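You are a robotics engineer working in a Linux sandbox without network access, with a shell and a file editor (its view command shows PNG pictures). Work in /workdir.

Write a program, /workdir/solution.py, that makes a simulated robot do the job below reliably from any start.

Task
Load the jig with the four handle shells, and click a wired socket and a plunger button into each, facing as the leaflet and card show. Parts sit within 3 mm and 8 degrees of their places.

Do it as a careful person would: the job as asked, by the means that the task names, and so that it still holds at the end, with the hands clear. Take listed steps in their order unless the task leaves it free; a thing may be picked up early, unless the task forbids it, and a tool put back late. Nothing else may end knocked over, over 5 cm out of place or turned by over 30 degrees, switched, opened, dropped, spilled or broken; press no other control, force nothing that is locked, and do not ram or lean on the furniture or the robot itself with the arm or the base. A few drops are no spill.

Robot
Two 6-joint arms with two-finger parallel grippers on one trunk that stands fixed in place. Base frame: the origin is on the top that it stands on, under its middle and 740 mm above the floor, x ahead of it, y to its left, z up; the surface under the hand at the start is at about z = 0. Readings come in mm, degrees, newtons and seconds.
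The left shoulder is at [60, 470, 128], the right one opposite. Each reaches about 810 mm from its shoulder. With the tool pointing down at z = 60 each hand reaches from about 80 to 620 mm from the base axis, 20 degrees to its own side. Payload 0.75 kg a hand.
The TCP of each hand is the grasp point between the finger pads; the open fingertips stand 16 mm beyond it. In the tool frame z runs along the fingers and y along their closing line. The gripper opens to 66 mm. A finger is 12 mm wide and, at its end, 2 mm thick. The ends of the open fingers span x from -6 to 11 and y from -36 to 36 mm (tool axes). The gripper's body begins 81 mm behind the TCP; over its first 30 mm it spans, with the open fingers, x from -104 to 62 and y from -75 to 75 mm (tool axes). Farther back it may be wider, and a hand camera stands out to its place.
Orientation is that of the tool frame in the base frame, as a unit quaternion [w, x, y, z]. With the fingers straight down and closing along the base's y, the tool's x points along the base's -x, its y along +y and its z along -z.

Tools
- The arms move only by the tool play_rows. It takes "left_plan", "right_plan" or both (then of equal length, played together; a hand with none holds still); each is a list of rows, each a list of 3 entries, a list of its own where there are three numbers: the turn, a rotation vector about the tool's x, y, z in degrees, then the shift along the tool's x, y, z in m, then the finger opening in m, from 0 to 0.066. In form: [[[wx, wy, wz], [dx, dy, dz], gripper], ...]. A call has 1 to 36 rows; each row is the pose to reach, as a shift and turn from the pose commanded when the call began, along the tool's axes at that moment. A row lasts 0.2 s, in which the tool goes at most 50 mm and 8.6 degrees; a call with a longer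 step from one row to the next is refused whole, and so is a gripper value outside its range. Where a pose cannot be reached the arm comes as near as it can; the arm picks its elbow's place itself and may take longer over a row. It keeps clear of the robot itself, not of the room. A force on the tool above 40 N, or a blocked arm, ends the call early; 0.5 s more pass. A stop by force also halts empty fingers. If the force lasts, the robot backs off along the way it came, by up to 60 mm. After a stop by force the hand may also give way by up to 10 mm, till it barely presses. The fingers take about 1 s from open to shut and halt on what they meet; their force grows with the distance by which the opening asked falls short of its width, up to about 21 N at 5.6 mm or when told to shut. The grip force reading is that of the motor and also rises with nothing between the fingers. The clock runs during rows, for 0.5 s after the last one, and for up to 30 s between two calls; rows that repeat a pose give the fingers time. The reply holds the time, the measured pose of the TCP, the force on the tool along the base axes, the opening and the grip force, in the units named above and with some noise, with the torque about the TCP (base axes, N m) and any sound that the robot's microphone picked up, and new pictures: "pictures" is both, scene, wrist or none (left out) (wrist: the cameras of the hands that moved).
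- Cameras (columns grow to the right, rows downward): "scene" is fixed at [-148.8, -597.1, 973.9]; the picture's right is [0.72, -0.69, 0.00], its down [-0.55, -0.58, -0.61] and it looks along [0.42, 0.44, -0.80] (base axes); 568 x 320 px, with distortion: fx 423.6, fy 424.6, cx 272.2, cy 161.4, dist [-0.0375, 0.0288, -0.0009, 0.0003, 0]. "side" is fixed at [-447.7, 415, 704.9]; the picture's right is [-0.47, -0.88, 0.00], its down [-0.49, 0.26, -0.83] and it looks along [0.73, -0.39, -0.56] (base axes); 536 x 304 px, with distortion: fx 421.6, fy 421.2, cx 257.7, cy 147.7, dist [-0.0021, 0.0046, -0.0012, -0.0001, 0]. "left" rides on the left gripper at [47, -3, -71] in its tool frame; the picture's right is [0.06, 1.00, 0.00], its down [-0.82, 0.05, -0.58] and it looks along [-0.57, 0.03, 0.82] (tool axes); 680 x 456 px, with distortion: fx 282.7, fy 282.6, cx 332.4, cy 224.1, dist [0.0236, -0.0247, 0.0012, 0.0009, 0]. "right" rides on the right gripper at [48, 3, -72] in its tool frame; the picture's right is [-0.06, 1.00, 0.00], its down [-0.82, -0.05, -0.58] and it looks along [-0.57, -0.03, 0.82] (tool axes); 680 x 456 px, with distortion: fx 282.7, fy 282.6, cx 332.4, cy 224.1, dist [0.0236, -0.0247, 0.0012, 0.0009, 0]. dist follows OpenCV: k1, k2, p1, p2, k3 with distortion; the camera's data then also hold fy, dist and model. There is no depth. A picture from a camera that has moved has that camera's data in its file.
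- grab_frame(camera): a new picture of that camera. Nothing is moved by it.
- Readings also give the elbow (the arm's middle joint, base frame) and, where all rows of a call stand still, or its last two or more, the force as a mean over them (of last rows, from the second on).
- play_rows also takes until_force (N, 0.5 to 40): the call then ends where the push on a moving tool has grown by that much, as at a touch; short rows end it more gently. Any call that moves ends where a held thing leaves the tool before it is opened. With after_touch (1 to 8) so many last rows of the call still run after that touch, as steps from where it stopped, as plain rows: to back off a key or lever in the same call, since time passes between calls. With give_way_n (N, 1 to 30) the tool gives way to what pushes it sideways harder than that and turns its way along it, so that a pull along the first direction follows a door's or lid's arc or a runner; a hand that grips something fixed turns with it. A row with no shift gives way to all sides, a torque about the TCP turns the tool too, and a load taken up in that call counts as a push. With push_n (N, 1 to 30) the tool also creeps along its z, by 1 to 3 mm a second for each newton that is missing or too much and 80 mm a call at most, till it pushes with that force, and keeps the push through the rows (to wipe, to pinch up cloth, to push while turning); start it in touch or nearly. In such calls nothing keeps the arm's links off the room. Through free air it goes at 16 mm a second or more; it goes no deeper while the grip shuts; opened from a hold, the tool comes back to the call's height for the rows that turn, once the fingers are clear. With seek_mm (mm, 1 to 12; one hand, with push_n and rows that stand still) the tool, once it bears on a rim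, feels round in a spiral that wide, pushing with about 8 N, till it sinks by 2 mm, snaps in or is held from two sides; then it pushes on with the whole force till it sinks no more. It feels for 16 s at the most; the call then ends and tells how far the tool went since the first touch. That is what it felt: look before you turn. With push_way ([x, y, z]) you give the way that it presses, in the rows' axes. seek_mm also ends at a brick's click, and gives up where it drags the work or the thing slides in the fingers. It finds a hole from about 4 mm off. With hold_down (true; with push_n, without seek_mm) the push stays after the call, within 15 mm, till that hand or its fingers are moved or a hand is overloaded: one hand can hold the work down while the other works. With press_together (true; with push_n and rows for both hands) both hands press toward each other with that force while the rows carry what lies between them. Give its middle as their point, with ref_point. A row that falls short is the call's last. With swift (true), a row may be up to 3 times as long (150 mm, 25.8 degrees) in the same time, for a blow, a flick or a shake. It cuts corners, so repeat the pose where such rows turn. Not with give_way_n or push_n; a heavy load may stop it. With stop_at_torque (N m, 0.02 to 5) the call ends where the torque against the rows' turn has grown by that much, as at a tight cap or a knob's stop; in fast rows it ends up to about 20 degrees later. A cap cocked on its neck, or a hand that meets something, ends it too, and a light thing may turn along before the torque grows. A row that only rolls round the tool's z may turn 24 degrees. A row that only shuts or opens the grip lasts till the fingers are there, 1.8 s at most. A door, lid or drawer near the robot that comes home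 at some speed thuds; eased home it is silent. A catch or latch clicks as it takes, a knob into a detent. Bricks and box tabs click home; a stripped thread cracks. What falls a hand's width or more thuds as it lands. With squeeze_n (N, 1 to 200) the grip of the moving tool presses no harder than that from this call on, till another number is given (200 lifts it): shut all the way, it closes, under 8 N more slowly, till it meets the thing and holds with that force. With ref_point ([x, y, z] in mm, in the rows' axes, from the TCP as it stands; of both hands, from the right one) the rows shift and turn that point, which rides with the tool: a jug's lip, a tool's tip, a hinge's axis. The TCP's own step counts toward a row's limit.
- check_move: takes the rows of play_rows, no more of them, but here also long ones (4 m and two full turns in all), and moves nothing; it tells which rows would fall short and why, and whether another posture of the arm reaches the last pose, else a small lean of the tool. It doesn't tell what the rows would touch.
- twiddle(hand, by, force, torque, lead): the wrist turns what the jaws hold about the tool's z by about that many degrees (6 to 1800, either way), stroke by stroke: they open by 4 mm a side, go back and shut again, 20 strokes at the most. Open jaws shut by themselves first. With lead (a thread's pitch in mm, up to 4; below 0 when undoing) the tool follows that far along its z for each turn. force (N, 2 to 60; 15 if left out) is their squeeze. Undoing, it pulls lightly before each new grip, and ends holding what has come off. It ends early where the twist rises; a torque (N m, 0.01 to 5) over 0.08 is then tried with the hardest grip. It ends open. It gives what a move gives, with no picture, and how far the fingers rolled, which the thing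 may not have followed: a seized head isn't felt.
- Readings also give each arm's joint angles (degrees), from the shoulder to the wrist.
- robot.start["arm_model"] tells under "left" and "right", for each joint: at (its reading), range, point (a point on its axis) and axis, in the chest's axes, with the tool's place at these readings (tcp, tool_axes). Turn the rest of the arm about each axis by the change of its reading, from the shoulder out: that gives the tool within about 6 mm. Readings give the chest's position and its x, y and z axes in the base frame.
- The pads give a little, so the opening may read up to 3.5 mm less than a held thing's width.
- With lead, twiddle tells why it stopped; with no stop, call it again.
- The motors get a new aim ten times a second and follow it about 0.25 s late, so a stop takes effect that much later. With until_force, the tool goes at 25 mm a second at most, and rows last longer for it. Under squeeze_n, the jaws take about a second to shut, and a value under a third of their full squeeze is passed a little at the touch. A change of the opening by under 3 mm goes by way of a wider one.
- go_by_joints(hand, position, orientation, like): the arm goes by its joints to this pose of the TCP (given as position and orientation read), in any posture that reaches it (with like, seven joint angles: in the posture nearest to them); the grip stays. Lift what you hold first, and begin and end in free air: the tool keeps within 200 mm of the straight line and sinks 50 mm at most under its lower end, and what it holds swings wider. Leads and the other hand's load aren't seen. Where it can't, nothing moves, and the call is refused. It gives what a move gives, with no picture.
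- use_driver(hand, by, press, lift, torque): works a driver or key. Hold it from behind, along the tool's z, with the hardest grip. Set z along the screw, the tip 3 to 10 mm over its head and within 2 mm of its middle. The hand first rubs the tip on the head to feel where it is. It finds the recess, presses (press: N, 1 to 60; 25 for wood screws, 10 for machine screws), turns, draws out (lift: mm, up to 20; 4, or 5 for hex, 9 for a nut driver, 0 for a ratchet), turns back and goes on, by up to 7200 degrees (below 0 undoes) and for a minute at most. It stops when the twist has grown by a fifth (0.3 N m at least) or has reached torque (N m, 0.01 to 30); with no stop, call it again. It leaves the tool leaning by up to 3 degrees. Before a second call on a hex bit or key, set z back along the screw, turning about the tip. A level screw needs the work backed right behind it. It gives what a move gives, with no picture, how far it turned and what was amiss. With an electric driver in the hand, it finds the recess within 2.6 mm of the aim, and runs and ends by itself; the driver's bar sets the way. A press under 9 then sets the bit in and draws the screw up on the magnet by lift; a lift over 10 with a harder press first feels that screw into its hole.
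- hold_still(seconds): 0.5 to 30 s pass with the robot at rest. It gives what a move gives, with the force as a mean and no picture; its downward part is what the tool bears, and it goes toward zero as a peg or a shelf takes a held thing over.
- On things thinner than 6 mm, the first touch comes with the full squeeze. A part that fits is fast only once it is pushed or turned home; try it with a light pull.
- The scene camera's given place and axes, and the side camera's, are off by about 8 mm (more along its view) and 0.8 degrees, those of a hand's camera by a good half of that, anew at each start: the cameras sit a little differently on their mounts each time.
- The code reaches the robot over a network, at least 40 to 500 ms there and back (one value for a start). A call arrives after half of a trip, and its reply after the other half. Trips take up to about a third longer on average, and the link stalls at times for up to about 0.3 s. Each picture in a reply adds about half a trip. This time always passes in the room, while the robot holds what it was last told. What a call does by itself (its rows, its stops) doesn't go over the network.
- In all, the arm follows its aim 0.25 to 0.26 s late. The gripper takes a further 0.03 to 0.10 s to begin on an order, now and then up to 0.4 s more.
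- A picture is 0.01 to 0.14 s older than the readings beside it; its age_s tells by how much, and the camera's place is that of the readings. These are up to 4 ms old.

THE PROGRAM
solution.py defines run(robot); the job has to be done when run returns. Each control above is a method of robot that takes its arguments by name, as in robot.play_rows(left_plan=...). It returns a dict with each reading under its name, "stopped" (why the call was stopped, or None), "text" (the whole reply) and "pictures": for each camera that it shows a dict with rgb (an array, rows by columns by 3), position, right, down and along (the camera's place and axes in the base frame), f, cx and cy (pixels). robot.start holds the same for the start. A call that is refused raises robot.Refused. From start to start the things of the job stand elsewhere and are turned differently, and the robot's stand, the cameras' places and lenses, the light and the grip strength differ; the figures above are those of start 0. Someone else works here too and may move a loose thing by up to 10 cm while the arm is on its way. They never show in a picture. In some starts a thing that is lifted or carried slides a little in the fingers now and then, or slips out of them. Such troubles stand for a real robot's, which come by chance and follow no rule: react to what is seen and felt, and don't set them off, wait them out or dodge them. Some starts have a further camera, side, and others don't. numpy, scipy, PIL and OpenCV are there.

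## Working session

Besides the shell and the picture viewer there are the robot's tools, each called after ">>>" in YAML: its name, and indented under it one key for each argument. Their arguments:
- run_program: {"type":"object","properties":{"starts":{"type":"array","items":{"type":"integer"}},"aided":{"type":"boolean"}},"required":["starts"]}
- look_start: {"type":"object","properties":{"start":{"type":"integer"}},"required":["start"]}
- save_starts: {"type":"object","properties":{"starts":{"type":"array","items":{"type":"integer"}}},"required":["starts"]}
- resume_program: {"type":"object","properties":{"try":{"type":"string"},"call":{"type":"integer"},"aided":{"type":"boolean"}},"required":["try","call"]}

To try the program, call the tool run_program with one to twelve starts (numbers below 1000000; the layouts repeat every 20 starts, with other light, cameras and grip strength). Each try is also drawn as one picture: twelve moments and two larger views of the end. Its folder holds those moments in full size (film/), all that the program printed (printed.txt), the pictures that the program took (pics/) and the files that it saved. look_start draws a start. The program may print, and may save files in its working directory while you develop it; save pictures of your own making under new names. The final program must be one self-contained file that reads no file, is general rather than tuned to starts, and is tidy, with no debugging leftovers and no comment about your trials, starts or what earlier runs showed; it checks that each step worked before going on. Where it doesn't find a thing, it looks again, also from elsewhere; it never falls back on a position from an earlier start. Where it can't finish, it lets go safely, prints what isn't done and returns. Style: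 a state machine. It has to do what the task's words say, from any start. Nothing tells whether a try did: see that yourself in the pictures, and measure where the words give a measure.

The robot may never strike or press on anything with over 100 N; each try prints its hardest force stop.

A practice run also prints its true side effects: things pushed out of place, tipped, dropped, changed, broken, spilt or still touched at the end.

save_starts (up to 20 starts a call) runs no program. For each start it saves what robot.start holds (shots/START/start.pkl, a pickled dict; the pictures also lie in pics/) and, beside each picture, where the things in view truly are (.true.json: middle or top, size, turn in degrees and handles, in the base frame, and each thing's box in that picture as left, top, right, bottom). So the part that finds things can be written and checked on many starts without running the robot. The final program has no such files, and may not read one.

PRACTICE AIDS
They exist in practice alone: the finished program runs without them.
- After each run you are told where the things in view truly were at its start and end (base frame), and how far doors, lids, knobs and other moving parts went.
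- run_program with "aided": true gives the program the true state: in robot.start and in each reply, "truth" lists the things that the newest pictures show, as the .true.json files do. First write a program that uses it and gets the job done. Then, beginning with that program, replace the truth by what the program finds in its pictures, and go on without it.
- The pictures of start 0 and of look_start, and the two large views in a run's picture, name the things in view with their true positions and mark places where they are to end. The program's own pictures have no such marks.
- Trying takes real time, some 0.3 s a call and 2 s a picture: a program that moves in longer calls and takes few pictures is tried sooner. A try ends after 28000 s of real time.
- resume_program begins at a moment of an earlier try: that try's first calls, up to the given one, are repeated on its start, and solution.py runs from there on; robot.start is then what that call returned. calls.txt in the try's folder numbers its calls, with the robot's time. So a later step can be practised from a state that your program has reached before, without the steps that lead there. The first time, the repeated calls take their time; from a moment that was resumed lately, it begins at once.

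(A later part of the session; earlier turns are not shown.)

```bash
cd /workdir; cat src/a_geometry.py src/b_models.py src/c_vision.py
```

```text
"""Load the jig with four handle shells and click a socket and a button into each.

Lengths are in mm, angles in degrees, and poses are 4x4 matrices. The hand cameras are
calibrated on the jig and on the fingers, things are located by fitting the edges of their
models, and a state machine takes each part from where it lies to its place.
"""
import copy
import functools
import itertools

import cv2
import numpy as np
from scipy import ndimage
from scipy.spatial import ConvexHull
from scipy.spatial.transform import Rotation

# --------------------------------------------------------------------------- geometry

X, Y, Z = np.eye(3)
inv = np.linalg.inv


def norm(v):
    return np.linalg.norm(v, axis=-1)


def unit(v):
    return v / (norm(v)[..., None] + 1e-12)


def move(x=0.0, y=0.0, z=0.0):
    """Translations; arrays give a stack of poses."""
    xyz = np.stack(np.broadcast_arrays(x, y, z), -1)
    poses = np.tile(np.eye(4), xyz.shape[:-1] + (1, 1))
    poses[..., :3, 3] = xyz
    return poses


def turn(axis, angle):
    """Rotations about a unit axis; arrays give a stack of poses."""
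    vectors = np.radians(np.asarray(angle, float))[..., None] * axis
    poses = np.tile(np.eye(4), vectors.shape[:-1] + (1, 1))
    matrices = Rotation.from_rotvec(vectors.reshape(-1, 3)).as_matrix()
    poses[..., :3, :3] = matrices.reshape(vectors.shape + (3,))
    return poses


def nudge(twist):
    """The pose with the given shift (first three numbers) and rotation vector."""
    twist = np.asarray(twist, float)
    poses = turn(twist[..., 3:], 1.0)
    poses[..., :3, 3] = twist[..., :3]
    return poses


def twist_of(poses):
    vectors = Rotation.from_matrix(poses[..., :3, :3].reshape(-1, 3, 3)).as_rotvec()
    shifts = poses[..., :3, 3]
    return np.concatenate([shifts, np.degrees(vectors).reshape(shifts.shape)], -1)


def frame(origin, axes):
    """The pose with this origin and these (nearly orthonormal) x, y and z axes."""
    pose = move(*origin)
    pose[:3, :3] = Rotation.from_matrix(np.array(axes, float).T).as_matrix()
    return pose


def apply(poses, points):
    points = np.asarray(points, float)
    if points.ndim == 1:
        return poses[..., :3, :3] @ points + poses[..., :3, 3]
    return points @ np.swapaxes(poses[..., :3, :3], -1, -2) + poses[..., None, :3, 3]


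def angle_between(a, b):
    trace = (a[..., :3, :3] * b[..., :3, :3]).sum((-1, -2))
    return np.degrees(np.arccos(np.clip((trace - 1) / 2, -1, 1)))


def yaw_of(pose):
    return np.degrees(np.arctan2(pose[..., 1, 0], pose[..., 0, 0]))


def tilt_of(pose):
    return np.degrees(np.arccos(np.clip(pose[..., 2, 2], -1, 1)))


def combinations(*values):
    return [v.ravel() for v in np.meshgrid(*values, indexing="ij")]


def box(x0, x1, y0, y1, z0, z1):
    return np.array(list(itertools.product((x0, x1), (y0, y1), (z0, z1))), float)


def prism(outline, z0, z1):
    return np.array([[x, y, z] for x, y in outline for z in (z0, z1)], float)


def arc(x, y, radius, first=0, last=330, count=12):
    angles = np.radians(np.linspace(first, last, count))
    return np.c_[x + radius * np.cos(angles), y + radius * np.sin(angles)]


def mirrored(points):
    return points * [1, -1, 1]


class Body:
    """A rigid thing: a union of convex solids, each given as (corners, material)."""

    def __init__(self, solids):
        self.solids = solids
        self.corners = np.vstack([corners for corners, _ in solids])
        self.centre = (self.corners.min(0) + self.corners.max(0)) / 2
        self.materials = np.array([material for _, material in solids])
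        planes, ends, normals, owners, self.triangles = [], [], [], [], []
        for index, (corners, _) in enumerate(solids):
            hull = ConvexHull(corners)
            faces = hull.equations
            planes.append(faces[np.unique(faces.round(4) + 0.0, axis=0, return_index=True)[1]])
            self.triangles += list(corners[hull.simplices])
            for i, (triangle, neighbours) in enumerate(zip(hull.simplices, hull.neighbors)):
                for opposite, j in enumerate(neighbours):
                    if j > i and np.abs(faces[i] - faces[j]).max() > 1e-4:
                        ends.append(corners[np.delete(triangle, opposite)])
                        normals.append([faces[i, :3], faces[j, :3]])
                        owners.append(index)
        self.ends, self.normals, self.owners = np.array(ends), np.array(normals), np.array(owners)
        self.planes = planes
        self.hubs = np.array([(c.min(0) + c.max(0)) / 2 for c, _ in solids])
        self.radii = np.array([norm(c - hub).max() for (c, _), hub in zip(solids, self.hubs)])

    def cast(self, eye, rays):
        """Distance, solid and surface normal at which unit rays from eye enter the body."""
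        depth = np.full(len(rays), np.inf)
        solid = np.full(len(rays), -1)
        normal = np.zeros((len(rays), 3))
        hubs = self.hubs - eye
        near = (hubs ** 2).sum(1)[:, None] - (hubs @ rays.T) ** 2 < self.radii[:, None] ** 2
        for index in np.nonzero(near.any(1))[0]:
            planes, which = self.planes[index], np.nonzero(near[index])[0]
            slope = rays[which] @ planes[:, :3].T + 1e-12
            reach = -(planes[:, :3] @ eye + planes[:, 3]) / slope
            entries = np.where(slope < 0, reach, -np.inf)
            entry, leave = entries.max(1), np.where(slope > 0, reach, np.inf).min(1)
            first = (entry < leave) & (leave > 0) & (entry < depth[which])
            depth[which[first]], solid[which[first]] = entry[first], index
            normal[which[first]] = planes[entries[first].argmax(1), :3]
        return depth, solid, normal

    @functools.lru_cache(maxsize=64)
    def skin(self, spacing):
        """Points that cover the surface, at most spacing apart."""
        points = []
        for triangle in self.triangles:
            sides = norm(triangle - np.roll(triangle, 1, 0))
            a, b, c = np.roll(triangle, -(sides.argmax() + 1), 0)
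            u, v = combinations(*[np.linspace(0, 1, int(norm(end - a) / spacing) + 2)
                                  for end in (b, c)])
            keep = u + v <= 1.0001
            points += [a + u[keep, None] * (b - a) + v[keep, None] * (c - a),
                       np.linspace(b, c, int(norm(c - b) / spacing) + 2)]
        points = np.vstack(points)
        return points[np.unique((points / spacing * 2).round(), axis=0, return_index=True)[1]]


# --------------------------------------------------------------------------- models

OPEN_AIR, BLACK, WHITE, PURPLE, RED, METAL = range(6)
# The way in which each material's colour stands out from what is around it.
SIGNATURES = np.array([[0, 0, 0], [-1, -1, -1], [1, 1, 1], [1.5, -3, 1.5], [3, -2.4, -0.6],
                       [0, 0, 0]], np.float32) / 3

PLATE_TOP = 10.0
NEST_YS = (-108.0, -36.0, 36.0, 108.0)


def chamfered(corners, axis, sides):
    """A box whose top edges are chamfered on the given sides along an axis."""
    for side in sides:
        along = corners[:, axis] * side
        top = (corners[:, 2] == corners[:, 2].max()) & (along == along.max())
        shoulders = corners[top] - 3 * Z
        corners = corners.copy()
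        corners[top, axis] -= 2 * side
        corners = np.vstack([corners, shoulders])
    return corners


def make_jig():
    """Origin: on the plate's top, amid the nests; x points the way of the forks."""
    sides = [chamfered(box(-50, -28, 22.6, 28.6, 0, 9), 1, [-1]),
             chamfered(box(16, 38, 22.6, 28.6, 0, 9), 1, [-1]),
             chamfered(box(53.1, 59.1, 13, 24, 0, 15), 0, [-1])]
    nest = [chamfered(box(-59.1, -53.1, -16, 16, 0, 9), 0, [1]),
            chamfered(box(32, 50, -11, 11, 0, 10), 1, [1, -1])]
    nest += sides + [mirrored(block) for block in sides]
    return Body([(box(-72.8, 64.8, -153, 153, -PLATE_TOP, 0), WHITE)]
                + [(block + y * Y, BLACK) for y in NEST_YS for block in nest])


TIP = np.array([3.6, 0.0, 15.7])


def finger(opening, back):
    """One finger in the tool frame, from its tip to the section at z = back."""
    tip = box(-1.4, 8.6, -0.08, 1.55, TIP[2], TIP[2])
    middle = box(-14.1, 15.7, 3.45, 17.5, -20, -20)
    section = tip + (middle - tip) * (back - TIP[2]) / (-20 - TIP[2])
    return np.vstack([tip[::2], section[::2]]) + opening / 2 * Y


@functools.lru_cache(maxsize=64)
def fingers(opening):
    one = finger(opening, -30)
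    return Body([(one, BLACK), (mirrored(one), BLACK)])


JIG = make_jig()


# --------------------------------------------------------------------------- pictures

class View:
    """A picture with its camera. For a hand camera, pose follows the calibration."""

    def __init__(self, picture, arm=None, opening=None):
        self.rgb = picture["rgb"]
        self.image = cv2.GaussianBlur(self.rgb.astype(np.float32), (0, 0), 0.6)
        self.focal = np.array([picture["f"], picture.get("fy", picture["f"])])
        self.middle = np.array([picture["cx"], picture["cy"]]) - 0.5
        self.lens = np.array(picture.get("dist", np.zeros(5)), float)
        self.pose = frame(picture["position"], [picture[k] for k in ("right", "down", "along")])
        self.arm, self.opening = arm, opening
        self.free = np.zeros(self.rgb.shape[:2], np.uint8)
        self.free[3:-3, 3:-3] = 1
        if arm is not None:
            self.joints = arm.inverse(self.pose @ inv(arm.told_mount))
            self.update()

    def update(self):
        self.pose = self.arm.tool_at(self.joints) @ self.arm.mount
        self.free[3:-3, 3:-3] = 1
        covered = np.zeros_like(self.free)
        for solid in (finger(self.opening, -42), box(-60, 22, 2, 60, -62, -42) + self.opening / 2 * Y):
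            for corners in (solid, mirrored(solid)):
                inside = apply(inv(self.arm.mount), corners)
                pixels = inside[:, :2] / np.maximum(inside[:, 2:], 3) * self.focal + self.middle
                cv2.fillConvexPoly(covered, cv2.convexHull(pixels.round().astype(np.int32)), 1)
        self.free[cv2.dilate(covered, np.ones((7, 7), np.uint8)) > 0] = 0

    def placed(self, pose):
        """The same picture with the camera's pose given in another frame."""
        other = copy.copy(self)
        other.pose = pose
        return other

    @property
    def eye(self):
        return self.pose[:3, 3]

    def project(self, inside):
        """Pixels of points given in the camera's own frame."""
        depth = np.maximum(inside[..., 2], 1e-3)
        x, y = inside[..., 0] / depth, inside[..., 1] / depth
        k1, k2, p1, p2 = self.lens[:4]
        r = np.minimum(x * x + y * y, 2.6)
        gain = 1 + k1 * r + k2 * r * r
        bent = np.stack([x * gain + 2 * p1 * x * y + p2 * (r + 2 * x * x),
                         y * gain + 2 * p2 * x * y + p1 * (r + 2 * y * y)], -1)
        return np.clip(bent * self.focal + self.middle, -9000, 9000)

    def pixels(self, points):
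        return self.project(apply(inv(self.pose), points))

    def rays(self, pixels):
        matrix = np.r_[np.c_[np.diag(self.focal), self.middle], [Z]]
        flat = cv2.undistortPoints(np.array(pixels, float).reshape(-1, 1, 2), matrix, self.lens)
        return unit(np.c_[flat[:, 0], np.ones(len(flat))] @ self.pose[:3, :3].T)

    def on_level(self, pixels, z):
        rays = self.rays(pixels)
        return self.eye + rays * ((z - self.eye[2]) / np.minimum(rays[:, 2:], -1e-3))

    def shows(self, pixels):
        return lookup(self.free, pixels) > 0


def lookup(image, pixels):
    """Nearest-pixel values; beyond the border the border's."""
    columns = np.clip(pixels[..., 0] + 0.5, 0, image.shape[1] - 1).astype(int)
    rows = np.clip(pixels[..., 1] + 0.5, 0, image.shape[0] - 1).astype(int)
    return image[rows, columns]


def sample(image, pixels):
    """Interpolated values at a two-dimensional array of pixels."""
    return cv2.remap(image, pixels.astype(np.float32), None, cv2.INTER_LINEAR,
                     borderMode=cv2.BORDER_REPLICATE)


class Edges:
    """Points on the edges of a body that a view should show.

    screens are (body, pose) pairs that may hide some of them.
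    """

    def __init__(self, body, pose, view, screens=(), step=4.0):
        to_camera = inv(view.pose) @ pose
        eye = inv(to_camera)[:3, 3]
        facing = np.einsum("ekd,ed->ek", body.normals, eye - body.ends[:, 0]) > 0
        sharp = (body.normals[:, 0] * body.normals[:, 1]).sum(1) < 0.6
        inside = apply(to_camera, body.ends)
        which = np.nonzero(((facing[:, 0] != facing[:, 1]) | (facing.all(1) & sharp))
                           & (inside[..., 2] > 8).any(1))[0]
        ends = view.project(inside[which])
        lengths = np.minimum(norm(ends[:, 0] - ends[:, 1]), 150 * step) / step
        counts = np.maximum(lengths.round().astype(int), 1)
        share = (np.arange(counts.sum()) - np.repeat(counts.cumsum() - counts, counts) + 0.5)
        share /= np.repeat(counts, counts)
        edge, self.weights = np.repeat(which, counts), np.repeat(lengths / counts, counts)
        self.along = body.ends[edge, 1] - body.ends[edge, 0]
        self.points = body.ends[edge, 0] + self.along * share[:, None]
        self.outward = body.normals[edge].sum(1)
        self.pixels = view.project(apply(to_camera, self.points))
        self.keep(view.shows(self.pixels) & (self.weights > 0.1))

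        distance, rays = norm(self.points - eye), unit(self.points - eye)
        across = unit(np.cross(self.along, rays))
        across *= np.where((across * self.outward).sum(1) < 0, -1, 1)[:, None]
        ahead = view.project(apply(to_camera, self.points + 0.01 * unit(self.along))) - self.pixels
        aside = view.project(apply(to_camera, self.points + 0.01 * across)) - self.pixels
        self.normals = unit(ahead[:, ::-1] * [-1, 1])
        self.normals *= np.sign((self.normals * aside).sum(1))[:, None]
        probes = unit(np.vstack([rays - across * 0.001, rays + across * 0.003, rays]))
        depth, solid, normal = [a.reshape(3, len(rays), *a.shape[1:]) for a in body.cast(eye, probes)]
        self.inner, self.outer = np.where(solid[:2] < 0, OPEN_AIR, body.materials[solid[:2]])
        depth = np.minimum(depth, 1e4)
        self.brink = depth[1] - distance > 2
        real = (self.inner != self.outer) | self.brink | ((normal[0] * normal[1]).sum(1) < 0.75)
        real &= (depth[2] > distance - 0.2) & (solid[0] >= 0)
        for screen, place in screens:
            to_screen = inv(place) @ pose
            hidden = screen.cast(apply(to_screen, eye), probes @ to_screen[:3, :3].T)[0]
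            real &= hidden.reshape(3, -1)[[0, 2]].min(0) > distance - 0.3
        self.keep(real)

    def keep(self, which):
        for name, values in list(vars(self).items()):
            setattr(self, name, values[which])
        return self

    def signatures(self):
        """The colour step that is expected from the outer to the inner side of each point."""
        bold = np.isin(self.outer, (BLACK, RED)) & (self.inner != RED)
        steps = np.where(bold[:, None], -SIGNATURES[self.outer], SIGNATURES[self.inner])
        return steps * (self.inner != self.outer)[:, None]

    def search(self, view, reach):
        """How far along its normal each point's edge is seen, and how strong that edge is."""
        if len(self.pixels) == 0:
            return np.zeros(0), np.zeros(0)
        offsets = np.arange(-reach - 1.25, reach + 1.3, 0.5)
        line = self.pixels[:, None] + self.normals[:, None] * offsets[:, None]
        side = self.normals[:, None, ::-1] * [-1, 1]
        colours = sum(sample(view.image, line + k * side) for k in (-1, 0, 1)) / 3
        steps, offsets = colours[:, :-3] - colours[:, 3:], (offsets[:-3] + offsets[3:]) / 2
        strength = norm(steps) / np.sqrt(3)
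        low, mid, high = strength[:, :-2], strength[:, 1:-1], strength[:, 2:]
        right_way = np.einsum("nkc,nc->nk", steps[:, 1:-1], self.signatures()) >= 0
        peaks = np.where((mid >= low) & (mid >= high) & right_way, mid, 0)
        best = (np.sqrt(peaks) * np.exp(-0.5 * (offsets[1:-1] / reach) ** 2)).argmax(1)
        at = np.arange(len(best)), best
        fine = (low[at] - high[at]) / (2 * np.minimum(low[at] - 2 * mid[at] + high[at], -1e-6))
        return offsets[1:-1][best] + 0.5 * np.clip(fine, -1, 1), peaks[at]


class Fit:
    """Fits a body's pose to the edges in some views.

    prior is (pose, spreads along and about the body's axes); select thins out the edges.
    The result is in pose, score (the share of edges found in place), count and information.
    """

    def __init__(self, body, pose, views, reaches=(6, 4, 2.5, 1.5), prior=None, screens=(),
                 select=None, step=4.0, slack=0.6):
        self.pose, self.score, self.count = pose, 0.0, 0.0
        self.information = np.zeros((6, 6))
        self.views, self.slack = views, slack
        self.anchor, spreads = prior or (pose, (30, 30, 30, 30, 30, 30))
        self.stiffness = 1 / np.array(spreads, float) ** 2
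        self.drifts = np.zeros((len(views), 2))
        for reach in reaches:
            matches = []
            for view, drift in zip(views, self.drifts):
                edges = Edges(body, self.pose, view, screens, step)
                if select is not None:
                    edges.keep(select(edges))
                edges.pixels = edges.pixels + drift
                offsets, edges.strength = edges.search(view, reach)
                edges.targets = edges.pixels + edges.normals * offsets[:, None]
                matches.append(edges)
            self.count = sum(edges.weights.sum() for edges in matches)
            if self.count < 4:
                self.score = 0.0
                return
            for _ in range(3):
                self.improve(matches, max(reach / 4, 0.45))

    def merit(self):
        """Edges that are found count for the fit, and those that are missed against it."""
        return (self.score - 0.35) * self.count

    def improve(self, matches, scale):
        """One robust Gauss-Newton step. Each view may drift a little in its picture."""
        size = 6 + 2 * len(self.views)
        hessian, gradient, found = np.zeros((size, size)), np.zeros(size), 0.0
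        for index, (view, edges) in enumerate(zip(self.views, matches)):
            to_camera = inv(view.pose) @ self.pose
            inside = apply(to_camera, edges.points)
            misses = ((view.project(inside) + self.drifts[index] - edges.targets)
                      * edges.normals).sum(1)
            pull = np.c_[edges.normals, -(edges.normals * inside[:, :2]).sum(1) / inside[:, 2]]
            pull = (pull * view.focal[0] / inside[:, 2:]) @ to_camera[:3, :3]
            rows = np.zeros((len(misses), size))
            rows[:, :3], rows[:, 3:6] = pull, np.radians(np.cross(edges.points, pull))
            rows[:, 6 + 2 * index:8 + 2 * index] = edges.normals
            trust = edges.weights * edges.strength ** 2 / (edges.strength ** 2 + 7 ** 2)
            found += (trust * np.exp(-0.5 * (misses / 0.7) ** 2)).sum()
            weights = trust / (1 + (misses / scale) ** 2) ** 2 / scale ** 2
            hessian += rows.T @ (rows * weights[:, None])
            gradient += rows.T @ (weights * misses)
        self.score, self.information = found / self.count, hessian[:6, :6].copy()
        springs = np.r_[self.stiffness, np.full(size - 6, self.slack ** -2)]
        stretch = np.r_[twist_of(inv(self.anchor) @ self.pose), self.drifts.ravel()]
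        change = -np.linalg.solve(hessian + np.diag(springs), gradient + springs * stretch)
        self.pose = self.pose @ nudge(change[:6])
        self.drifts += change[6:].reshape(-1, 2)
```

```bash
cd /workdir; cat src/d_arm.py src/e_rig.py
```

```text
# --------------------------------------------------------------------------- arms

DOWN = turn(Y, 180)
LINK_TO_TOOL = turn(Y, 90)
WIDE = 66.0


def pointing(yaw, pitch=0.0, roll=0.0):
    """Tool attitudes: fingers down, closing along y at yaw 0; pitch raises the camera."""
    return turn(Z, yaw) @ DOWN @ turn(Y, pitch) @ turn(X, roll)


class Trouble(Exception):
    """A step did not work; the state machine decides how to go on."""


class Arm:
    """One arm. Joints are azimuth, shoulder, elbow, forearm roll, wrist pitch and spin."""

    LOWEST = np.array([-172, -170, 15, -110, 15, -172.0])
    HIGHEST = np.array([172, -11, 160, 110, 122, 172.0])

    def __init__(self, robot, side):
        self.robot, self.side = robot, side
        start = robot.start
        model = start["arm_model"][side]
        points = np.array(model["point"]) + start["chest position"]
        tool = frame(np.add(model["tcp"], start["chest position"]), model["tool_axes"])
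        self.shoulder = points[1]
        self.links = norm(np.diff([points[1], points[3], points[5], tool[:3, 3]], axis=0))
        self.sign = np.sign(self.shoulder[1])
        self.told_mount = inv(tool) @ View(start["pictures"][side]).pose
        self.mount, self.errors, self.base = self.told_mount, np.zeros(6), np.eye(4)
        # Where friction leaves each joint, from its command, after a move down or up.
        self.lags = np.array([[0.25, 1.7, 0.45, -0.25, 0.5, 0.5], [-0.12, -0.5, -0.7, -0.4, -0.1, -0.1]])
        self.command, self.heading = self.inverse(tool), np.zeros(6)
        self.opening = WIDE
        self.read(start)

    def chain(self, joints):
        """Poses of the elbow, the wrist and the tool."""
        q = np.moveaxis(joints, -1, 0)
        elbow = move(*self.shoulder) @ turn(Z, q[0]) @ turn(Y, q[1]) @ move(self.links[0])
        wrist = elbow @ turn(Y, q[2]) @ move(self.links[1]) @ turn(X, q[3]) @ turn(Y, q[4])
        return elbow, wrist, wrist @ move(self.links[2]) @ turn(X, q[5]) @ LINK_TO_TOOL

    def inverse(self, tools):
        upper, fore, hand = self.links
        out = tools[..., :3, 3] - hand * tools[..., :3, 2] - self.shoulder
        azimuth = np.degrees(np.arctan2(out[..., 1], out[..., 0]))
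        cosine = (norm(out) ** 2 - upper ** 2 - fore ** 2) / (2 * upper * fore)
        bend = np.arccos(np.clip(cosine, -1, 1))
        raised = np.arctan2(out[..., 2], norm(out[..., :2]))
        raised += np.arctan2(fore * np.sin(bend), upper + fore * np.cos(bend))
        rest = turn(Y, np.degrees(raised - bend)) @ turn(Z, -azimuth) @ tools @ LINK_TO_TOOL.T
        wrist = [np.arctan2(rest[..., 1, 0], -rest[..., 2, 0]),
                 np.arccos(np.clip(rest[..., 0, 0], -1, 1)),
                 np.arctan2(rest[..., 0, 1], rest[..., 0, 2])]
        return np.stack([azimuth, *np.degrees([-raised, bend, *wrist])], -1)

    def tool_at(self, joints):
        """Where the tool truly is at these joint readings."""
        return self.base @ self.chain(joints + self.errors)[2]

    def joints_for(self, tools):
        return self.inverse(inv(self.base) @ tools) - self.errors

    def room(self, joints):
        """Degrees to the nearest joint limit; negative where the pose is out of reach."""
        return np.minimum(joints - self.LOWEST, self.HIGHEST - joints).min(-1)

    @property
    def tool(self):
        return self.tool_at(self.joints)

    def read(self, reply):
        w, x, y, z = reply[self.side + "_orientation"]
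        axes = Rotation.from_quat([x, y, z, w]).as_matrix().T
        self.joints = self.inverse(frame(reply[self.side + "_position"], axes))
        self.width = reply[self.side + "_grip_width"]
        self.reply = reply

    def rows_through(self, commands):
        """As many of the commands as one call can take, as rows."""
        poses = self.chain(np.vstack([self.command, commands[:34]]))[2]
        twists = twist_of(inv(poses[0]) @ poses[1:])
        twists = twists[np.cumsum(norm(twists[:, 3:]) > 100) == 0]
        return [[t[3:].tolist(), (t[:3] / 1000).tolist(), self.opening / 1000] for t in twists]

    def subdivide(self, commands, stride):
        """Joint commands from the present one through the given ones, one row apart."""
        knots = np.vstack([self.command, commands])
        lengths = np.abs(np.diff(knots, axis=0)).max(1) + 1e-6
        marks = np.r_[0, lengths.cumsum()]
        fine = np.union1d(marks, np.arange(0, marks[-1], 0.5))
        dense = np.stack([np.interp(fine, marks, column) for column in knots.T], 1)
        poses = self.chain(dense)[2]
        steps = twist_of(inv(poses[:-1]) @ poses[1:])
        effort = np.r_[0, np.maximum(norm(steps[:, :3]) / stride, norm(steps[:, 3:]) / 6.5).cumsum()]
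        effort += np.arange(len(effort)) * 1e-9
        stops = np.linspace(0, effort[-1], int(effort[-1]) + 2)[1:]
        return np.stack([np.interp(stops, effort, column) for column in dense.T], 1)

    def play(self, commands, stride=40.0, rest=1, picture=False, **options):
        """Send joint commands as they are. Returns the text of all replies."""
        commands, heard = self.subdivide(commands, stride), ""
        while len(commands):
            rows = self.rows_through(commands)
            reached, commands = commands[len(rows) - 1], commands[len(rows):]
            last = len(commands) == 0
            if last:
                rows += [rows[-1]] * min(rest, 36 - len(rows))
            before = self.joints
            self.read(self.robot.play_rows(**{self.side + "_plan": rows}, **options,
                                           pictures="wrist" if picture and last else "none"))
            self.command, heard = reached, heard + self.reply["text"]
            if self.reply["stopped"] or np.abs(self.joints - reached).max() > 9:
                self.heading = np.sign(self.joints - before)
                self.resynchronise()
                raise Trouble(f"the {self.side} arm was stopped: {self.reply['stopped']}")
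        return heard

    def resynchronise(self):
        """After a stop the commanded pose is not known; command an absolute one."""
        pose = move(z=12) @ self.chain(self.joints)[2]
        x, y, z, w = Rotation.from_matrix(pose[:3, :3]).as_quat()
        self.command = self.joints.copy()
        try:
            self.read(self.robot.go_by_joints(hand=self.side, position=pose[:3, 3].tolist(),
                                              orientation=[w, x, y, z],
                                              like=self.reply[self.side + "_joint angles"]))
            self.command = self.inverse(pose)
        except self.robot.Refused:
            pass

    def follow(self, path, learn=True, **options):
        """Move through joint readings, commanding each joint ahead by its friction lag."""
        commands, command, here = [], self.command, self.joints
        heading, run = self.heading.copy(), np.zeros(6)
        for joints in np.atleast_2d(path):
            step = joints - here
            moving = np.abs(step) > np.where(step * heading > 0, 0.025, 0.07)
            run = np.where(moving, np.where(step * heading > 0, run, 0) + np.abs(step), run)
            heading = np.where(moving, np.sign(step), heading)
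            command = np.where(moving, joints - np.where(heading > 0, *self.lags[::-1]), command)
            here = np.where(moving, joints, here)
            commands.append(command)
        self.heading = heading
        heard = self.play(np.array(commands), **options)
        if learn:
            way, each = (heading > 0).astype(int), np.arange(6)
            surprise = self.joints - self.command - self.lags[way, each]
            self.lags[way, each] += np.clip(surprise, -0.6, 0.6) * 0.6 * (run > 0)
        return heard

    def glide(self, goal, **options):
        """Move the tool along a straight line."""
        here = self.tool
        gap = twist_of(inv(here) @ goal)
        shares = np.linspace(0, 1, int(max(norm(gap[:3]) / 6, norm(gap[3:]) / 3)) + 2)[1:]
        path = self.joints_for(here @ nudge(gap * shares[:, None]))
        if self.room(path[-1]) < -2 or np.abs(np.diff(path, axis=0, prepend=[self.joints])).max() > 30:
            raise Trouble(f"a pose is out of the {self.side} arm's reach")
        return self.follow(path, **options)

    def settle(self, goal, across=0.4, height=0.8, tries=5):
        """Correct until the fingertips are at the goal."""
        for _ in range(tries):
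            miss = apply(self.tool, TIP) - apply(goal, TIP)
            if norm(miss[:2]) < across and abs(miss[2]) < height:
                break
            self.glide(goal)

    def grip(self, opening, **options):
        self.opening = float(np.clip(opening, 0, WIDE))
        return self.play(self.command, rest=6, **options)

    def photograph(self):
        self.play(self.command, picture=True)
        return View(self.reply["pictures"][self.side], self, self.width)


# --------------------------------------------------------------------------- calibration

def jig_edges(edges):
    """The blocks against the plate, and the rim of the plate's top."""
    rim = (edges.inner == WHITE) & (edges.outer == OPEN_AIR) & (edges.points[:, 2] > -0.01)
    return rim | ((edges.inner == BLACK) & (edges.outer != BLACK))


def finger_edges(edges):
    return (edges.outer == OPEN_AIR) & (edges.points[:, 2] > -14)


def top_view(view, image, z, area, scale):
    """An image resampled on the level z; rows run along x and columns along y."""
    xs, ys = np.meshgrid(np.arange(*area[:2], scale), np.arange(*area[2:], scale), indexing="ij")
    pixels = view.pixels(np.stack([xs, ys, np.full(xs.shape, z)], -1))
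    return sample(image, pixels), view.shows(pixels)


def stencil(solids, values, yaw, scale, radius):
    """Solids drawn from above with the given values, to be matched against a top view."""
    half = int(radius / scale)
    image = np.zeros((2 * half + 1, 2 * half + 1), np.float32)
    for corners, value in zip(solids, values):
        flat = apply(turn(Z, yaw), corners)[:, 1::-1] / scale + half
        cv2.fillConvexPoly(image, cv2.convexHull((flat * 16).astype(np.int32)), value, shift=4)
    return image


def correlate(image, kernel):
    return cv2.filter2D(image, -1, kernel, borderType=cv2.BORDER_CONSTANT)


def peaks_of(scores, radius, count):
    """Indices of the best local maxima in a stack of score maps, as (layer, row, column)."""
    best = scores.max(0)
    rows, columns = np.nonzero((best == ndimage.maximum_filter(best, 2 * radius + 1)) & (best > 0))
    order = np.argsort(-best[rows, columns])[:count]
    return [(scores[:, r, c].argmax(), r, c) for r, c in zip(rows[order], columns[order])]


class Rig:
    """Works out the joints' reading errors, the cameras' mounts and the jig's pose."""

    # For each arm: six joints, the camera's shift and turn, and the shift of the arm's base.
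    SPREADS = np.array([0.5, 0.2, 0.2, 3, 3, 3, 5, 5, 5, 0.6, 0.6, 0.6, 3, 3, 0.5])

    def __init__(self, arms):
        self.arms, self.sightings = arms, []
        self.values, self.jig = np.zeros(33), None

    def sightings_of(self, arm):
        return sum(s[0] is arm and s[1] is not None for s in self.sightings)

    def add(self, view, fit, joints, noise):
        """Keep a fit made in the camera's frame; noise is how well the arm's model can hold."""
        axes, origin = fit.pose[:3, :3].T, fit.pose[:3, 3]
        carry = np.kron(np.eye(2), axes)
        carry[:3, 3:] = axes @ np.radians(np.cross(np.eye(3), origin)).T
        spread = inv(fit.information / 4 + 1e-4 * np.eye(6))
        spread += carry @ np.diag(np.repeat(noise, 3) ** 2) @ carry.T
        self.sightings.append((view.arm, joints, inv(fit.pose), np.linalg.cholesky(inv(spread)).T))
        self.solve()

    def misfits(self, values):
        jigs = move(values[:, 0], values[:, 1], PLATE_TOP) @ turn(Z, values[:, 2])
        result = []
        for arm, joints, unseen, weights in self.sightings:
            own = values[:, 3:].reshape(-1, 2, 15)[:, self.arms.index(arm)]
            thing = np.eye(4)
            if joints is not None:
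                thing = inv(move(*own[:, 12:].T) @ arm.chain(joints + own[:, :6])[2]) @ jigs
            result.append(twist_of(unseen @ inv(arm.told_mount @ nudge(own[:, 6:12])) @ thing)
                          @ weights.T)
        return np.stack(result, 1)

    def solve(self):
        springs = np.r_[np.full(3, 1e-6), np.tile(self.SPREADS, 2) ** -2]
        for _ in range(3):
            misfits = self.misfits(self.values + np.eye(34, 33, -1) * 1e-3)
            trust = (1 + (misfits[0] ** 2).sum(1) / 40) ** -0.5
            misfits = (misfits * trust[:, None]).reshape(34, -1)
            slopes = (misfits[1:] - misfits[0]) / 1e-3
            self.values -= np.linalg.solve(slopes @ slopes.T + np.diag(springs),
                                           slopes @ misfits[0] + springs * self.values)
        for arm, own in zip(self.arms, self.values[3:].reshape(2, 15)):
            arm.errors, arm.base = own[:6].copy(), move(*own[12:])
            arm.mount = arm.told_mount @ nudge(own[6:12])
        if self.jig is not None:
            self.jig = move(*self.values[:2], PLATE_TOP) @ turn(Z, self.values[2])

    def see_fingers(self, view):
        bare = view.placed(np.eye(4))
        bare.free = np.pad(np.ones_like(view.free)[3:-3, 3:-3], 3)
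        body, fits = fingers(view.opening), []
        for depth in (-6, 0, 6):
            pose = self.best_shift(body, move(z=depth) @ inv(view.arm.mount), bare, finger_edges, 32)
            fits.append(Fit(body, pose, [bare], (12, 8, 5, 3, 2), (pose, (5, 5, 5, 0.7, 0.7, 0.7)),
                            select=finger_edges, slack=0.01))
        fit = max(fits, key=Fit.merit)
        if fit.score > 0.72:
            self.add(view, fit, None, (0.1, 0.15))
        return fit

    @staticmethod
    def best_shift(body, pose, view, select, reach):
        """Shift a pose across the picture to where its edges fit best."""
        edges = Edges(body, pose, view, step=8)
        edges.keep(select(edges))
        if len(edges.pixels) < 10:
            return pose
        grey = np.log(cv2.GaussianBlur(view.image.mean(2), (0, 0), 1.5) + 20)
        shifts = np.stack(combinations(*[np.arange(-reach, reach + 1, 2)] * 2), 1)
        at = edges.pixels + shifts[:, None]
        steps = sample(grey, at - 2.5 * edges.normals) - sample(grey, at + 2.5 * edges.normals)
        best = shifts[(np.clip(steps * edges.signatures().sum(1), -1, 1) @ edges.weights).argmax()]
        depth = np.median(apply(pose, edges.points)[:, 2])
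        return move(*(best / view.focal * depth)) @ pose

    def fit_jig(self, view, jig, reach, screens=()):
        bare, pose = view.placed(np.eye(4)), inv(view.pose) @ jig
        screens = [(body, inv(view.pose) @ place) for body, place in screens]
        if reach > 4:
            pose = self.best_shift(JIG, pose, bare, jig_edges, reach)
        return Fit(JIG, pose, [bare], (10, 7, 5, 3, 2) if reach > 4 else (4, 2.5, 2), screens=screens,
                   select=jig_edges, step=6, slack=0.01)

    def search_jig(self, view):
        """Fits of the jig from the best matches of its dark blocks in a top view."""
        area, scale, yaws = (0, 600, -400, 400), 3, np.arange(-45, 46, 5)
        grey, shown = top_view(view, view.image.min(2), PLATE_TOP + 4, area, scale)
        plate = ndimage.grey_closing(grey, 9)
        marks = np.where(shown, (plate - grey) * plate / 255, 0).astype(np.float32)
        solids = [corners for corners, _ in JIG.solids]
        kernels = [stencil(solids, [-0.15] + [1.0] * 32, yaw, scale, 175) for yaw in yaws]
        scores = np.array([correlate(cv2.GaussianBlur(marks, (0, 0), 1.2), k) for k in kernels])
        return [self.fit_jig(view, move(area[0] + r * scale, area[2] + c * scale, PLATE_TOP)
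                             @ turn(Z, yaws[k]), 10) for k, r, c in peaks_of(scores, 8, 5)]

    def see_jig(self, view, screens=()):
        view.update()
        known = self.sightings_of(view.arm)
        if self.jig is None:
            fit = max(self.search_jig(view), key=Fit.merit, default=None)
            if fit is None:
                return None
            # The nests repeat, so the fit has to beat those that lie one nest aside.
            fits = [self.fit_jig(view, view.pose @ fit.pose @ move(y=y), 4) for y in (-72, 0, 72)]
            second, fit = sorted(fits, key=Fit.merit)[1:]
            if fit.score < 0.55 or fit.merit() < second.merit() + 25:
                return None
            self.jig = view.pose @ fit.pose
            self.values[:3] = *self.jig[:2, 3], yaw_of(self.jig)
        else:
            fit = self.fit_jig(view, self.jig, 4 if known > 3 else 32, screens)
            if fit.score < 0.5 or fit.count < (80 if known else 150):
                return None
        self.add(view, fit, view.joints, (0.25, 0.07))
        return fit
```

```bash
cd /workdir; cat dev/lib.py dev/rec.py dev/s1.py dev/s3.py dev/v6.py dev/shape.py dev/tr.py
```

```text
import sys,glob,pickle,os,time
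sys.path.insert(0,'/workdir/dev')
from mont import mont
for f in sorted(glob.glob('/workdir/src/[a-y]_*.py')): exec(compile(open(f).read(),f,'exec'),globals())
np.set_printoptions(suppress=True,precision=2,linewidth=170)
OUT='/workdir/v/m.png'
class Fake:
    class Refused(Exception): pass
    def __init__(s,start): s.start=start
def draw(view,uvs=(),c=None,r=None,k=2,gam=1,mask=False):
    im=view.rgb[:,:,::-1].copy();x0=y0=0
    if mask: im[view.free==0]=im[view.free==0]//2+np.array([0,0,90],np.uint8)
    if c is not None:
        x0,y0=int(c[0]-r),int(c[1]-r);im=cv2.warpAffine(im,np.float32([[1,0,-x0],[0,1,-y0]]),(2*r,2*r))
    im=cv2.resize((255*(im/255.)**gam).astype(np.uint8),None,fx=k,fy=k,interpolation=cv2.INTER_CUBIC)
    for uv,col in zip(uvs,[(0,255,255),(0,0,255),(255,255,0),(255,0,255),(0,255,0)]*9):
        for u in np.reshape(uv,(-1,2)): cv2.circle(im,tuple((((u-[x0,y0]+.5)*k-.5)*8).round().astype(int).tolist()),4,col,-1,cv2.LINE_AA,3)
    return im
def load(run):
    d=sorted(glob.glob(f'/workdir/runs/{run}*'))[-1];start,log,extra=pickle.load(open(d+'/log.pkl','rb'))
    files=sorted(f for f in glob.glob(d+'/pics/*.png') if not os.path.basename(f).startswith('000'))
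    n=0
    for name,k,r in log:
        if isinstance(r,dict):
            for c in r['pictures']: r['pictures'][c]['file']=files[n];assert c in files[n][-10:],(c,files[n]);n+=1
    return start,log,extra
def withrgb(p): return {**p,'rgb':cv2.imread(p['file'])[:,:,::-1].copy()}

import pickle, time, traceback
class Rec:
    def __init__(s,robot): s._r=robot;s.start=robot.start;s.Refused=robot.Refused;s.log=[];s.f=open('dev.txt','w')
    def __getattr__(s,name):
        def call(**k):
            try: r=getattr(s._r,name)(**k)
            except s.Refused as e:
                s.log.append((name,k,e.args));s.say('REFUSED',name,e);raise
            s.log.append((name,k,{**r,'pictures':{c:{a:b for a,b in p.items() if a!='rgb'} for c,p in (r.get('pictures') or {}).items()}} if isinstance(r,dict) else r))
            return r
        return call
    def say(s,*a): print('[%d]'%len(s.log),*a,file=s.f,flush=True)
    def close(s): pickle.dump((s.start,s.log,getattr(s,'extra',None)),open('log.pkl','wb'))
np.set_printoptions(suppress=True,precision=2,linewidth=170)
_run=run
def run(robot):
    global say
    r=Rec(robot);say=r.say
    try: _run(r)
    except Exception: traceback.print_exc()
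    finally: r.close()
STATIONS = [(330, 100, 220, 0, 15), (190, 100, 220, 0, 15), (260, 150, 200, -90, 0), (370, 100, 220, 0, -12),
            (280, 60, 200, 80, 25), (300, 330, 220, 80, 15), (330, 440, 220, 80, 10), (90, 220, 220, -175, 10)]
def park(a): a.follow(a.joints_for(move(300,a.sign*420,260)@pointing(0)))
def hop(a,goal,z=150):
    q=a.joints_for(goal)
    if a.room(q)<0: say('unreachable');return False
    here=a.tool
    if here[2,3]<z-5: a.glide(move(z=z-here[2,3])@here)
    if goal[2,3]<z:
        a.follow(a.joints_for(move(z=z-goal[2,3])@goal));a.glide(goal,rest=2)
    else: a.follow(q,rest=2)
    say('at',a.side,goal[:3,3],'miss',a.tool[:3,3]-goal[:3,3],'dq',a.joints-q)
    return True
def survey(robot):
    arms=[Arm(robot,s) for s in ('left','right')];rig=Rig(arms);robot.extra=tags=[]
    def snap(a,tag):
        v=a.photograph();tags.append((len(robot.log)-1,a.side,tag));return v
    for a in arms:
        v=View(robot.start['pictures'][a.side],a,a.width);f=rig.see_fingers(v);j=rig.see_jig(v);say('start',f.score,j and (j.score,j.count))
    park(arms[1])
    for a in arms:
        for k,(x,y,z,yaw,pitch) in enumerate(STATIONS):
            if not hop(a,move(x,a.sign*y,z)@pointing(a.sign*yaw,pitch)): continue
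            if k==0:
                a.grip(14);f=rig.see_fingers(snap(a,'fing'));a.grip(66);say('fing',f.score)
            v=snap(a,'survey')
            if k in(1,5): say('fing',rig.see_fingers(v).score)
            j=rig.see_jig(v);say('jig',j and (j.score,j.count),rig.values[:3],a.errors)
        park(a)
    return arms,rig,snap
def aim(target,att,dist,up):
    d=apply(turn(Y,up),[-.574,0,.819]);cam=np.array([47.5,0,-71.5])
    return move(*(np.array(target)-att[:3,:3]@(cam+d*dist)))@att
def side(prof,y0,y1): return np.array([[x,y,z] for x,z in prof for y in (y0,y1)],float)
_w=side([(-51,3),(37,3),(37,27),(-51,27)],20.2,22);_f=box(28,50,11.6,13,3,15)
SH=Body([(_w,PURPLE),(mirrored(_w),PURPLE),(box(-52.5,-50.7,-20,20,3,27),PURPLE),(box(-52.5,28,-21,21,0,2),PURPLE)])
def run(robot):
    arms,rig,snap=survey(robot);L,R=arms;a=R;T=robot.extra
    g=move(240,-30,70)@pointing(0);hop(a,g,z=110)
    def mark(t): T.append(('mark',t,len(robot.log),a.command.copy()))
    rng=np.random.default_rng(1)
    for k in range(10): a.play(a.command+rng.normal(0,.002,6),rest=0);mark('tiny')
    for j in (0,2,4):
        for k in range(30): a.play(a.command+np.eye(6)[j]*(.07 if j==0 else .12)*(1 if k<18 else -1),rest=0);mark('j%d'%j)
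    for k in range(30): a.play(a.inverse(move(z=-1.)@a.chain(a.command)[2]),rest=2);mark('z')
    for k in range(12):
        q=a.joints_for(move(240+rng.uniform(-5,5),-30+rng.uniform(-5,5),70)@pointing(0));amp=np.array([.6,2,1.3,.5,.9,.6])
        for s in (1,-.85,.72,-.6,.5,-.4,.3,-.2,.1): pass
        cmds=[q+amp*s for s in (1,-.85,.72,-.6,.5,-.4,.3,-.2,.1,0) for _ in (0,1)]
        poses=a.chain(np.vstack([a.command,cmds]))[2];tw=twist_of(inv(poses[0])@poses[1:])
        a.read(robot.play_rows(right_plan=[[t[3:].tolist(),(t[:3]/1000).tolist(),.066] for t in tw],pictures='none',swift=True));a.command=q;mark('dither')
    hop(a,move(z=100)@a.tool);park(R)
    a=L;P=move(28,189,0)@turn(Z,105);views=[]
    for yaw in (-75,-140):
        hop(a,aim(P[:3,3]+[0,0,15],pointing(yaw,10),190,18));views.append(snap(a,'sh'))
    sel=lambda e:(e.points[:,2]>26)
    f=max([Fit(SH,P@move(x,y),views,(6,4,2),select=sel,prior=(P@move(x,y),(9,9,.5,.1,.1,5))) for x in (-6,-3,0,3,6) for y in (-6,-3,0,3,6)],key=Fit.merit);P=f.pose;say('shell',f.score,P[:3,3],yaw_of(P))
    G=move(-5,0,14+15.7)@pointing(180)
    hop(a,P@move(z=25)@G,z=110);a.glide(P@G);a.settle(P@G,1,1.5);say('at grasp',twist_of(inv(P@G)@a.tool));a.grip(0);say('width',a.width);held=inv(a.tool)@P
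    a.glide(move(z=70)@a.tool);snap(a,'held')
    N=rig.jig@move(y=36);goal=N@inv(held)
    hop(a,move(z=20)@goal,z=120);a.settle(move(z=20)@goal,.6,2);snap(a,'over')
    for z in (14,8,3,-2,-6):
        a.glide(move(z=z)@goal,learn=z>10);say('down',z,twist_of(inv(N)@a.tool@held),a.reply['left_contact_force'],a.reply['text'][-100:].split('\n')[-1])
    a.grip(60);a.grip(66);a.glide(move(z=50)@a.tool)
    c=apply(N,[20,0,8])
    for a in (L,R):
      for yaw in ((0,-180,-90,-135,-45,45) if a is L else (90,135)):
        for pitch,up in ((0,20),(-20,12),(20,10)):
            att=pointing(yaw,pitch)
            for d in range(70,200,3):
                g=aim(c,att,d,up)
                if apply(g,TIP)[2]>46: break
            try:
                if hop(a,g,z=75): snap(a,'nest')
            except Trouble as e: say(e)
      hop(a,move(z=120)@a.tool);park(a)
from lib import *
def calibrated(run):
    start,log,tags=load(run);rb=Fake(start);arms=[Arm(rb,s) for s in ('left','right')];rig=Rig(arms);V=[]
    for a in arms: rig.see_fingers(View(start['pictures'][a.side],a,a.width))
    for t in tags:
        if len(t)!=3: continue
        i,side,tag=t;a=arms[side=='right'];r=log[i][2];v=View(withrgb(r['pictures'][side]),a,r[side+'_grip_width']);v.tag=tag;v.call=i;V.append(v)
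    for v in V:
        if v.tag=='fing': rig.see_fingers(v)
    for k in range(2):
      for v in V:
        if v.tag=='survey' and not getattr(v,'used',0): v.used=rig.see_jig(v) is not None;(k or rig.see_fingers(v))
    for v in V: v.update()
    return arms,rig,V,tags
if __name__=='__main__':
    arms,rig,V,tags=calibrated('006');print(rig.values,norm(rig.misfits(rig.values[None])[0]))
    S=[v for v in V if v.tag=='shell']
    mont([draw(v,c=v.pixels(np.array([350+7,89+19,10.])),r=110,k=2.1) for v in S],4,OUT)
from v6 import *
def shapefit(make,p,groups,reaches,free,sig=1.0,slack=1.5,select=None,step=2.5,poseprior=None):
    """groups: list of [pose, views]; returns p, updates poses and view.middle"""
    p=dict(p);p0=dict(p);nv=sum(len(g[1]) for g in groups);dr=np.zeros((nv,2));mid0=[v.middle.copy() for g in groups for v in g[1]]
    for r in reaches:
        B=Body(make(p));C=B.corners
        dC=np.array([(np.vstack([c for c,m in make({**p,k:p[k]+1e-3})])-C)/1e-3 for k in free])
        ia=norm(B.ends[:,:,None]-C).argmin(-1)
        own=np.repeat(np.arange(len(B.solids)),[len(c) for c,m in B.solids])
        ia=(norm(B.ends[:,:,None]-C)+1e3*(own!=B.owners[:,None,None])).argmin(-1)
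        n=len(free)+6*len(groups)+2*nv;H=np.zeros((n,n));b=np.zeros(n);k=0;tot=ok=0
        for gi,(M,views) in enumerate(groups):
            for v in views:
                e=Edges(B,M,v,step=step)
                if select: e.keep(select(e))
                o,s=e.search(v,r);T=inv(v.pose)@M;ins=apply(T,e.points)
                pull=np.c_[e.normals,-(e.normals*ins[:,:2]).sum(1)/ins[:,2]];pull=(pull*283/ins[:,2:])@T[:3,:3]
                d=B.ends[:,1]-B.ends[:,0];t=((e.points[:,None]-B.ends[:,0])*d).sum(-1)/(d*d).sum(-1);ei=(norm(B.ends[:,0]+t[...,None]*d-e.points[:,None])+norm(d-e.along[:,None])).argmin(1);t=t[np.arange(len(t)),ei]
                dP=dC[:,ia[ei,0]]*(1-t)[:,None]+dC[:,ia[ei,1]]*t[:,None]
                J=np.zeros((len(o),n));J[:,:len(free)]=np.einsum('knd,nd->nk',dP,pull);a=len(free)+6*gi;J[:,a:a+3]=pull;J[:,a+3:a+6]=np.radians(np.cross(e.points,pull));a=len(free)+6*len(groups)+2*k;J[:,a:a+2]=e.normals
                sc=max(r/3,.5);w=e.weights*s**2/(s**2+49)/(1+(o/sc)**2)**2/sc**2;H+=J.T@(J*w[:,None]);b+=J.T@(w*-o);k+=1;tot+=e.weights.sum();ok+=(e.weights*s**2/(s**2+49)*np.exp(-.5*(o/.7)**2)).sum()
        sp=np.r_[np.full(len(free),sig**-2.),np.tile(np.array(poseprior or [2]*6,float)**-2,len(groups)),np.full(2*nv,slack**-2.)]
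        x=-np.linalg.solve(H+np.diag(sp),b+sp*np.r_[[p[k]-p0[k] for k in free],np.zeros(6*len(groups)),dr.ravel()])
        for k,d in zip(free,x): p[k]+=d
        for gi,g in enumerate(groups): g[0]=g[0]@nudge(x[len(free)+6*gi:][:6])
        dr+=x[len(free)+6*len(groups):].reshape(-1,2)
        for v,m,d in zip([v for g in groups for v in g[1]],mid0,dr): v.middle=m+d
    print('score %.2f'%(ok/tot),' '.join('%s=%.2f'%kv for kv in p.items()));return p
def overlay(B,M,v,c,r,k,gam=.6,step=1.5,screens=()):
    return draw(v,[Edges(B,M,v,screens,step=step).pixels],v.pixels(apply(M,np.array(c,float))),r,k,gam)
import json,glob
def truth(i):
    d={}
    for f in glob.glob(f'/workdir/shots/{i}/pics/*.true.json'):
        for t in json.load(open(f))['things']:
            d[(t['name'],tuple(t['centre']))]=t
    return sorted(d.values(),key=lambda t:t['name'])
if __name__=='__main__':
  for i in range(20):
    T=truth(i)
    print('--',i)
    for n in sorted(set(t['name'] for t in T)):
        print('  ',n[:8],' | '.join('%d %d %d y%d t%d'%(*t['centre'],t['yaw'],t['tilt']) for t in T if t['name']==n), )
  print(set((t['name'],tuple(t['size'])) for i in range(20) for t in truth(i)))
```

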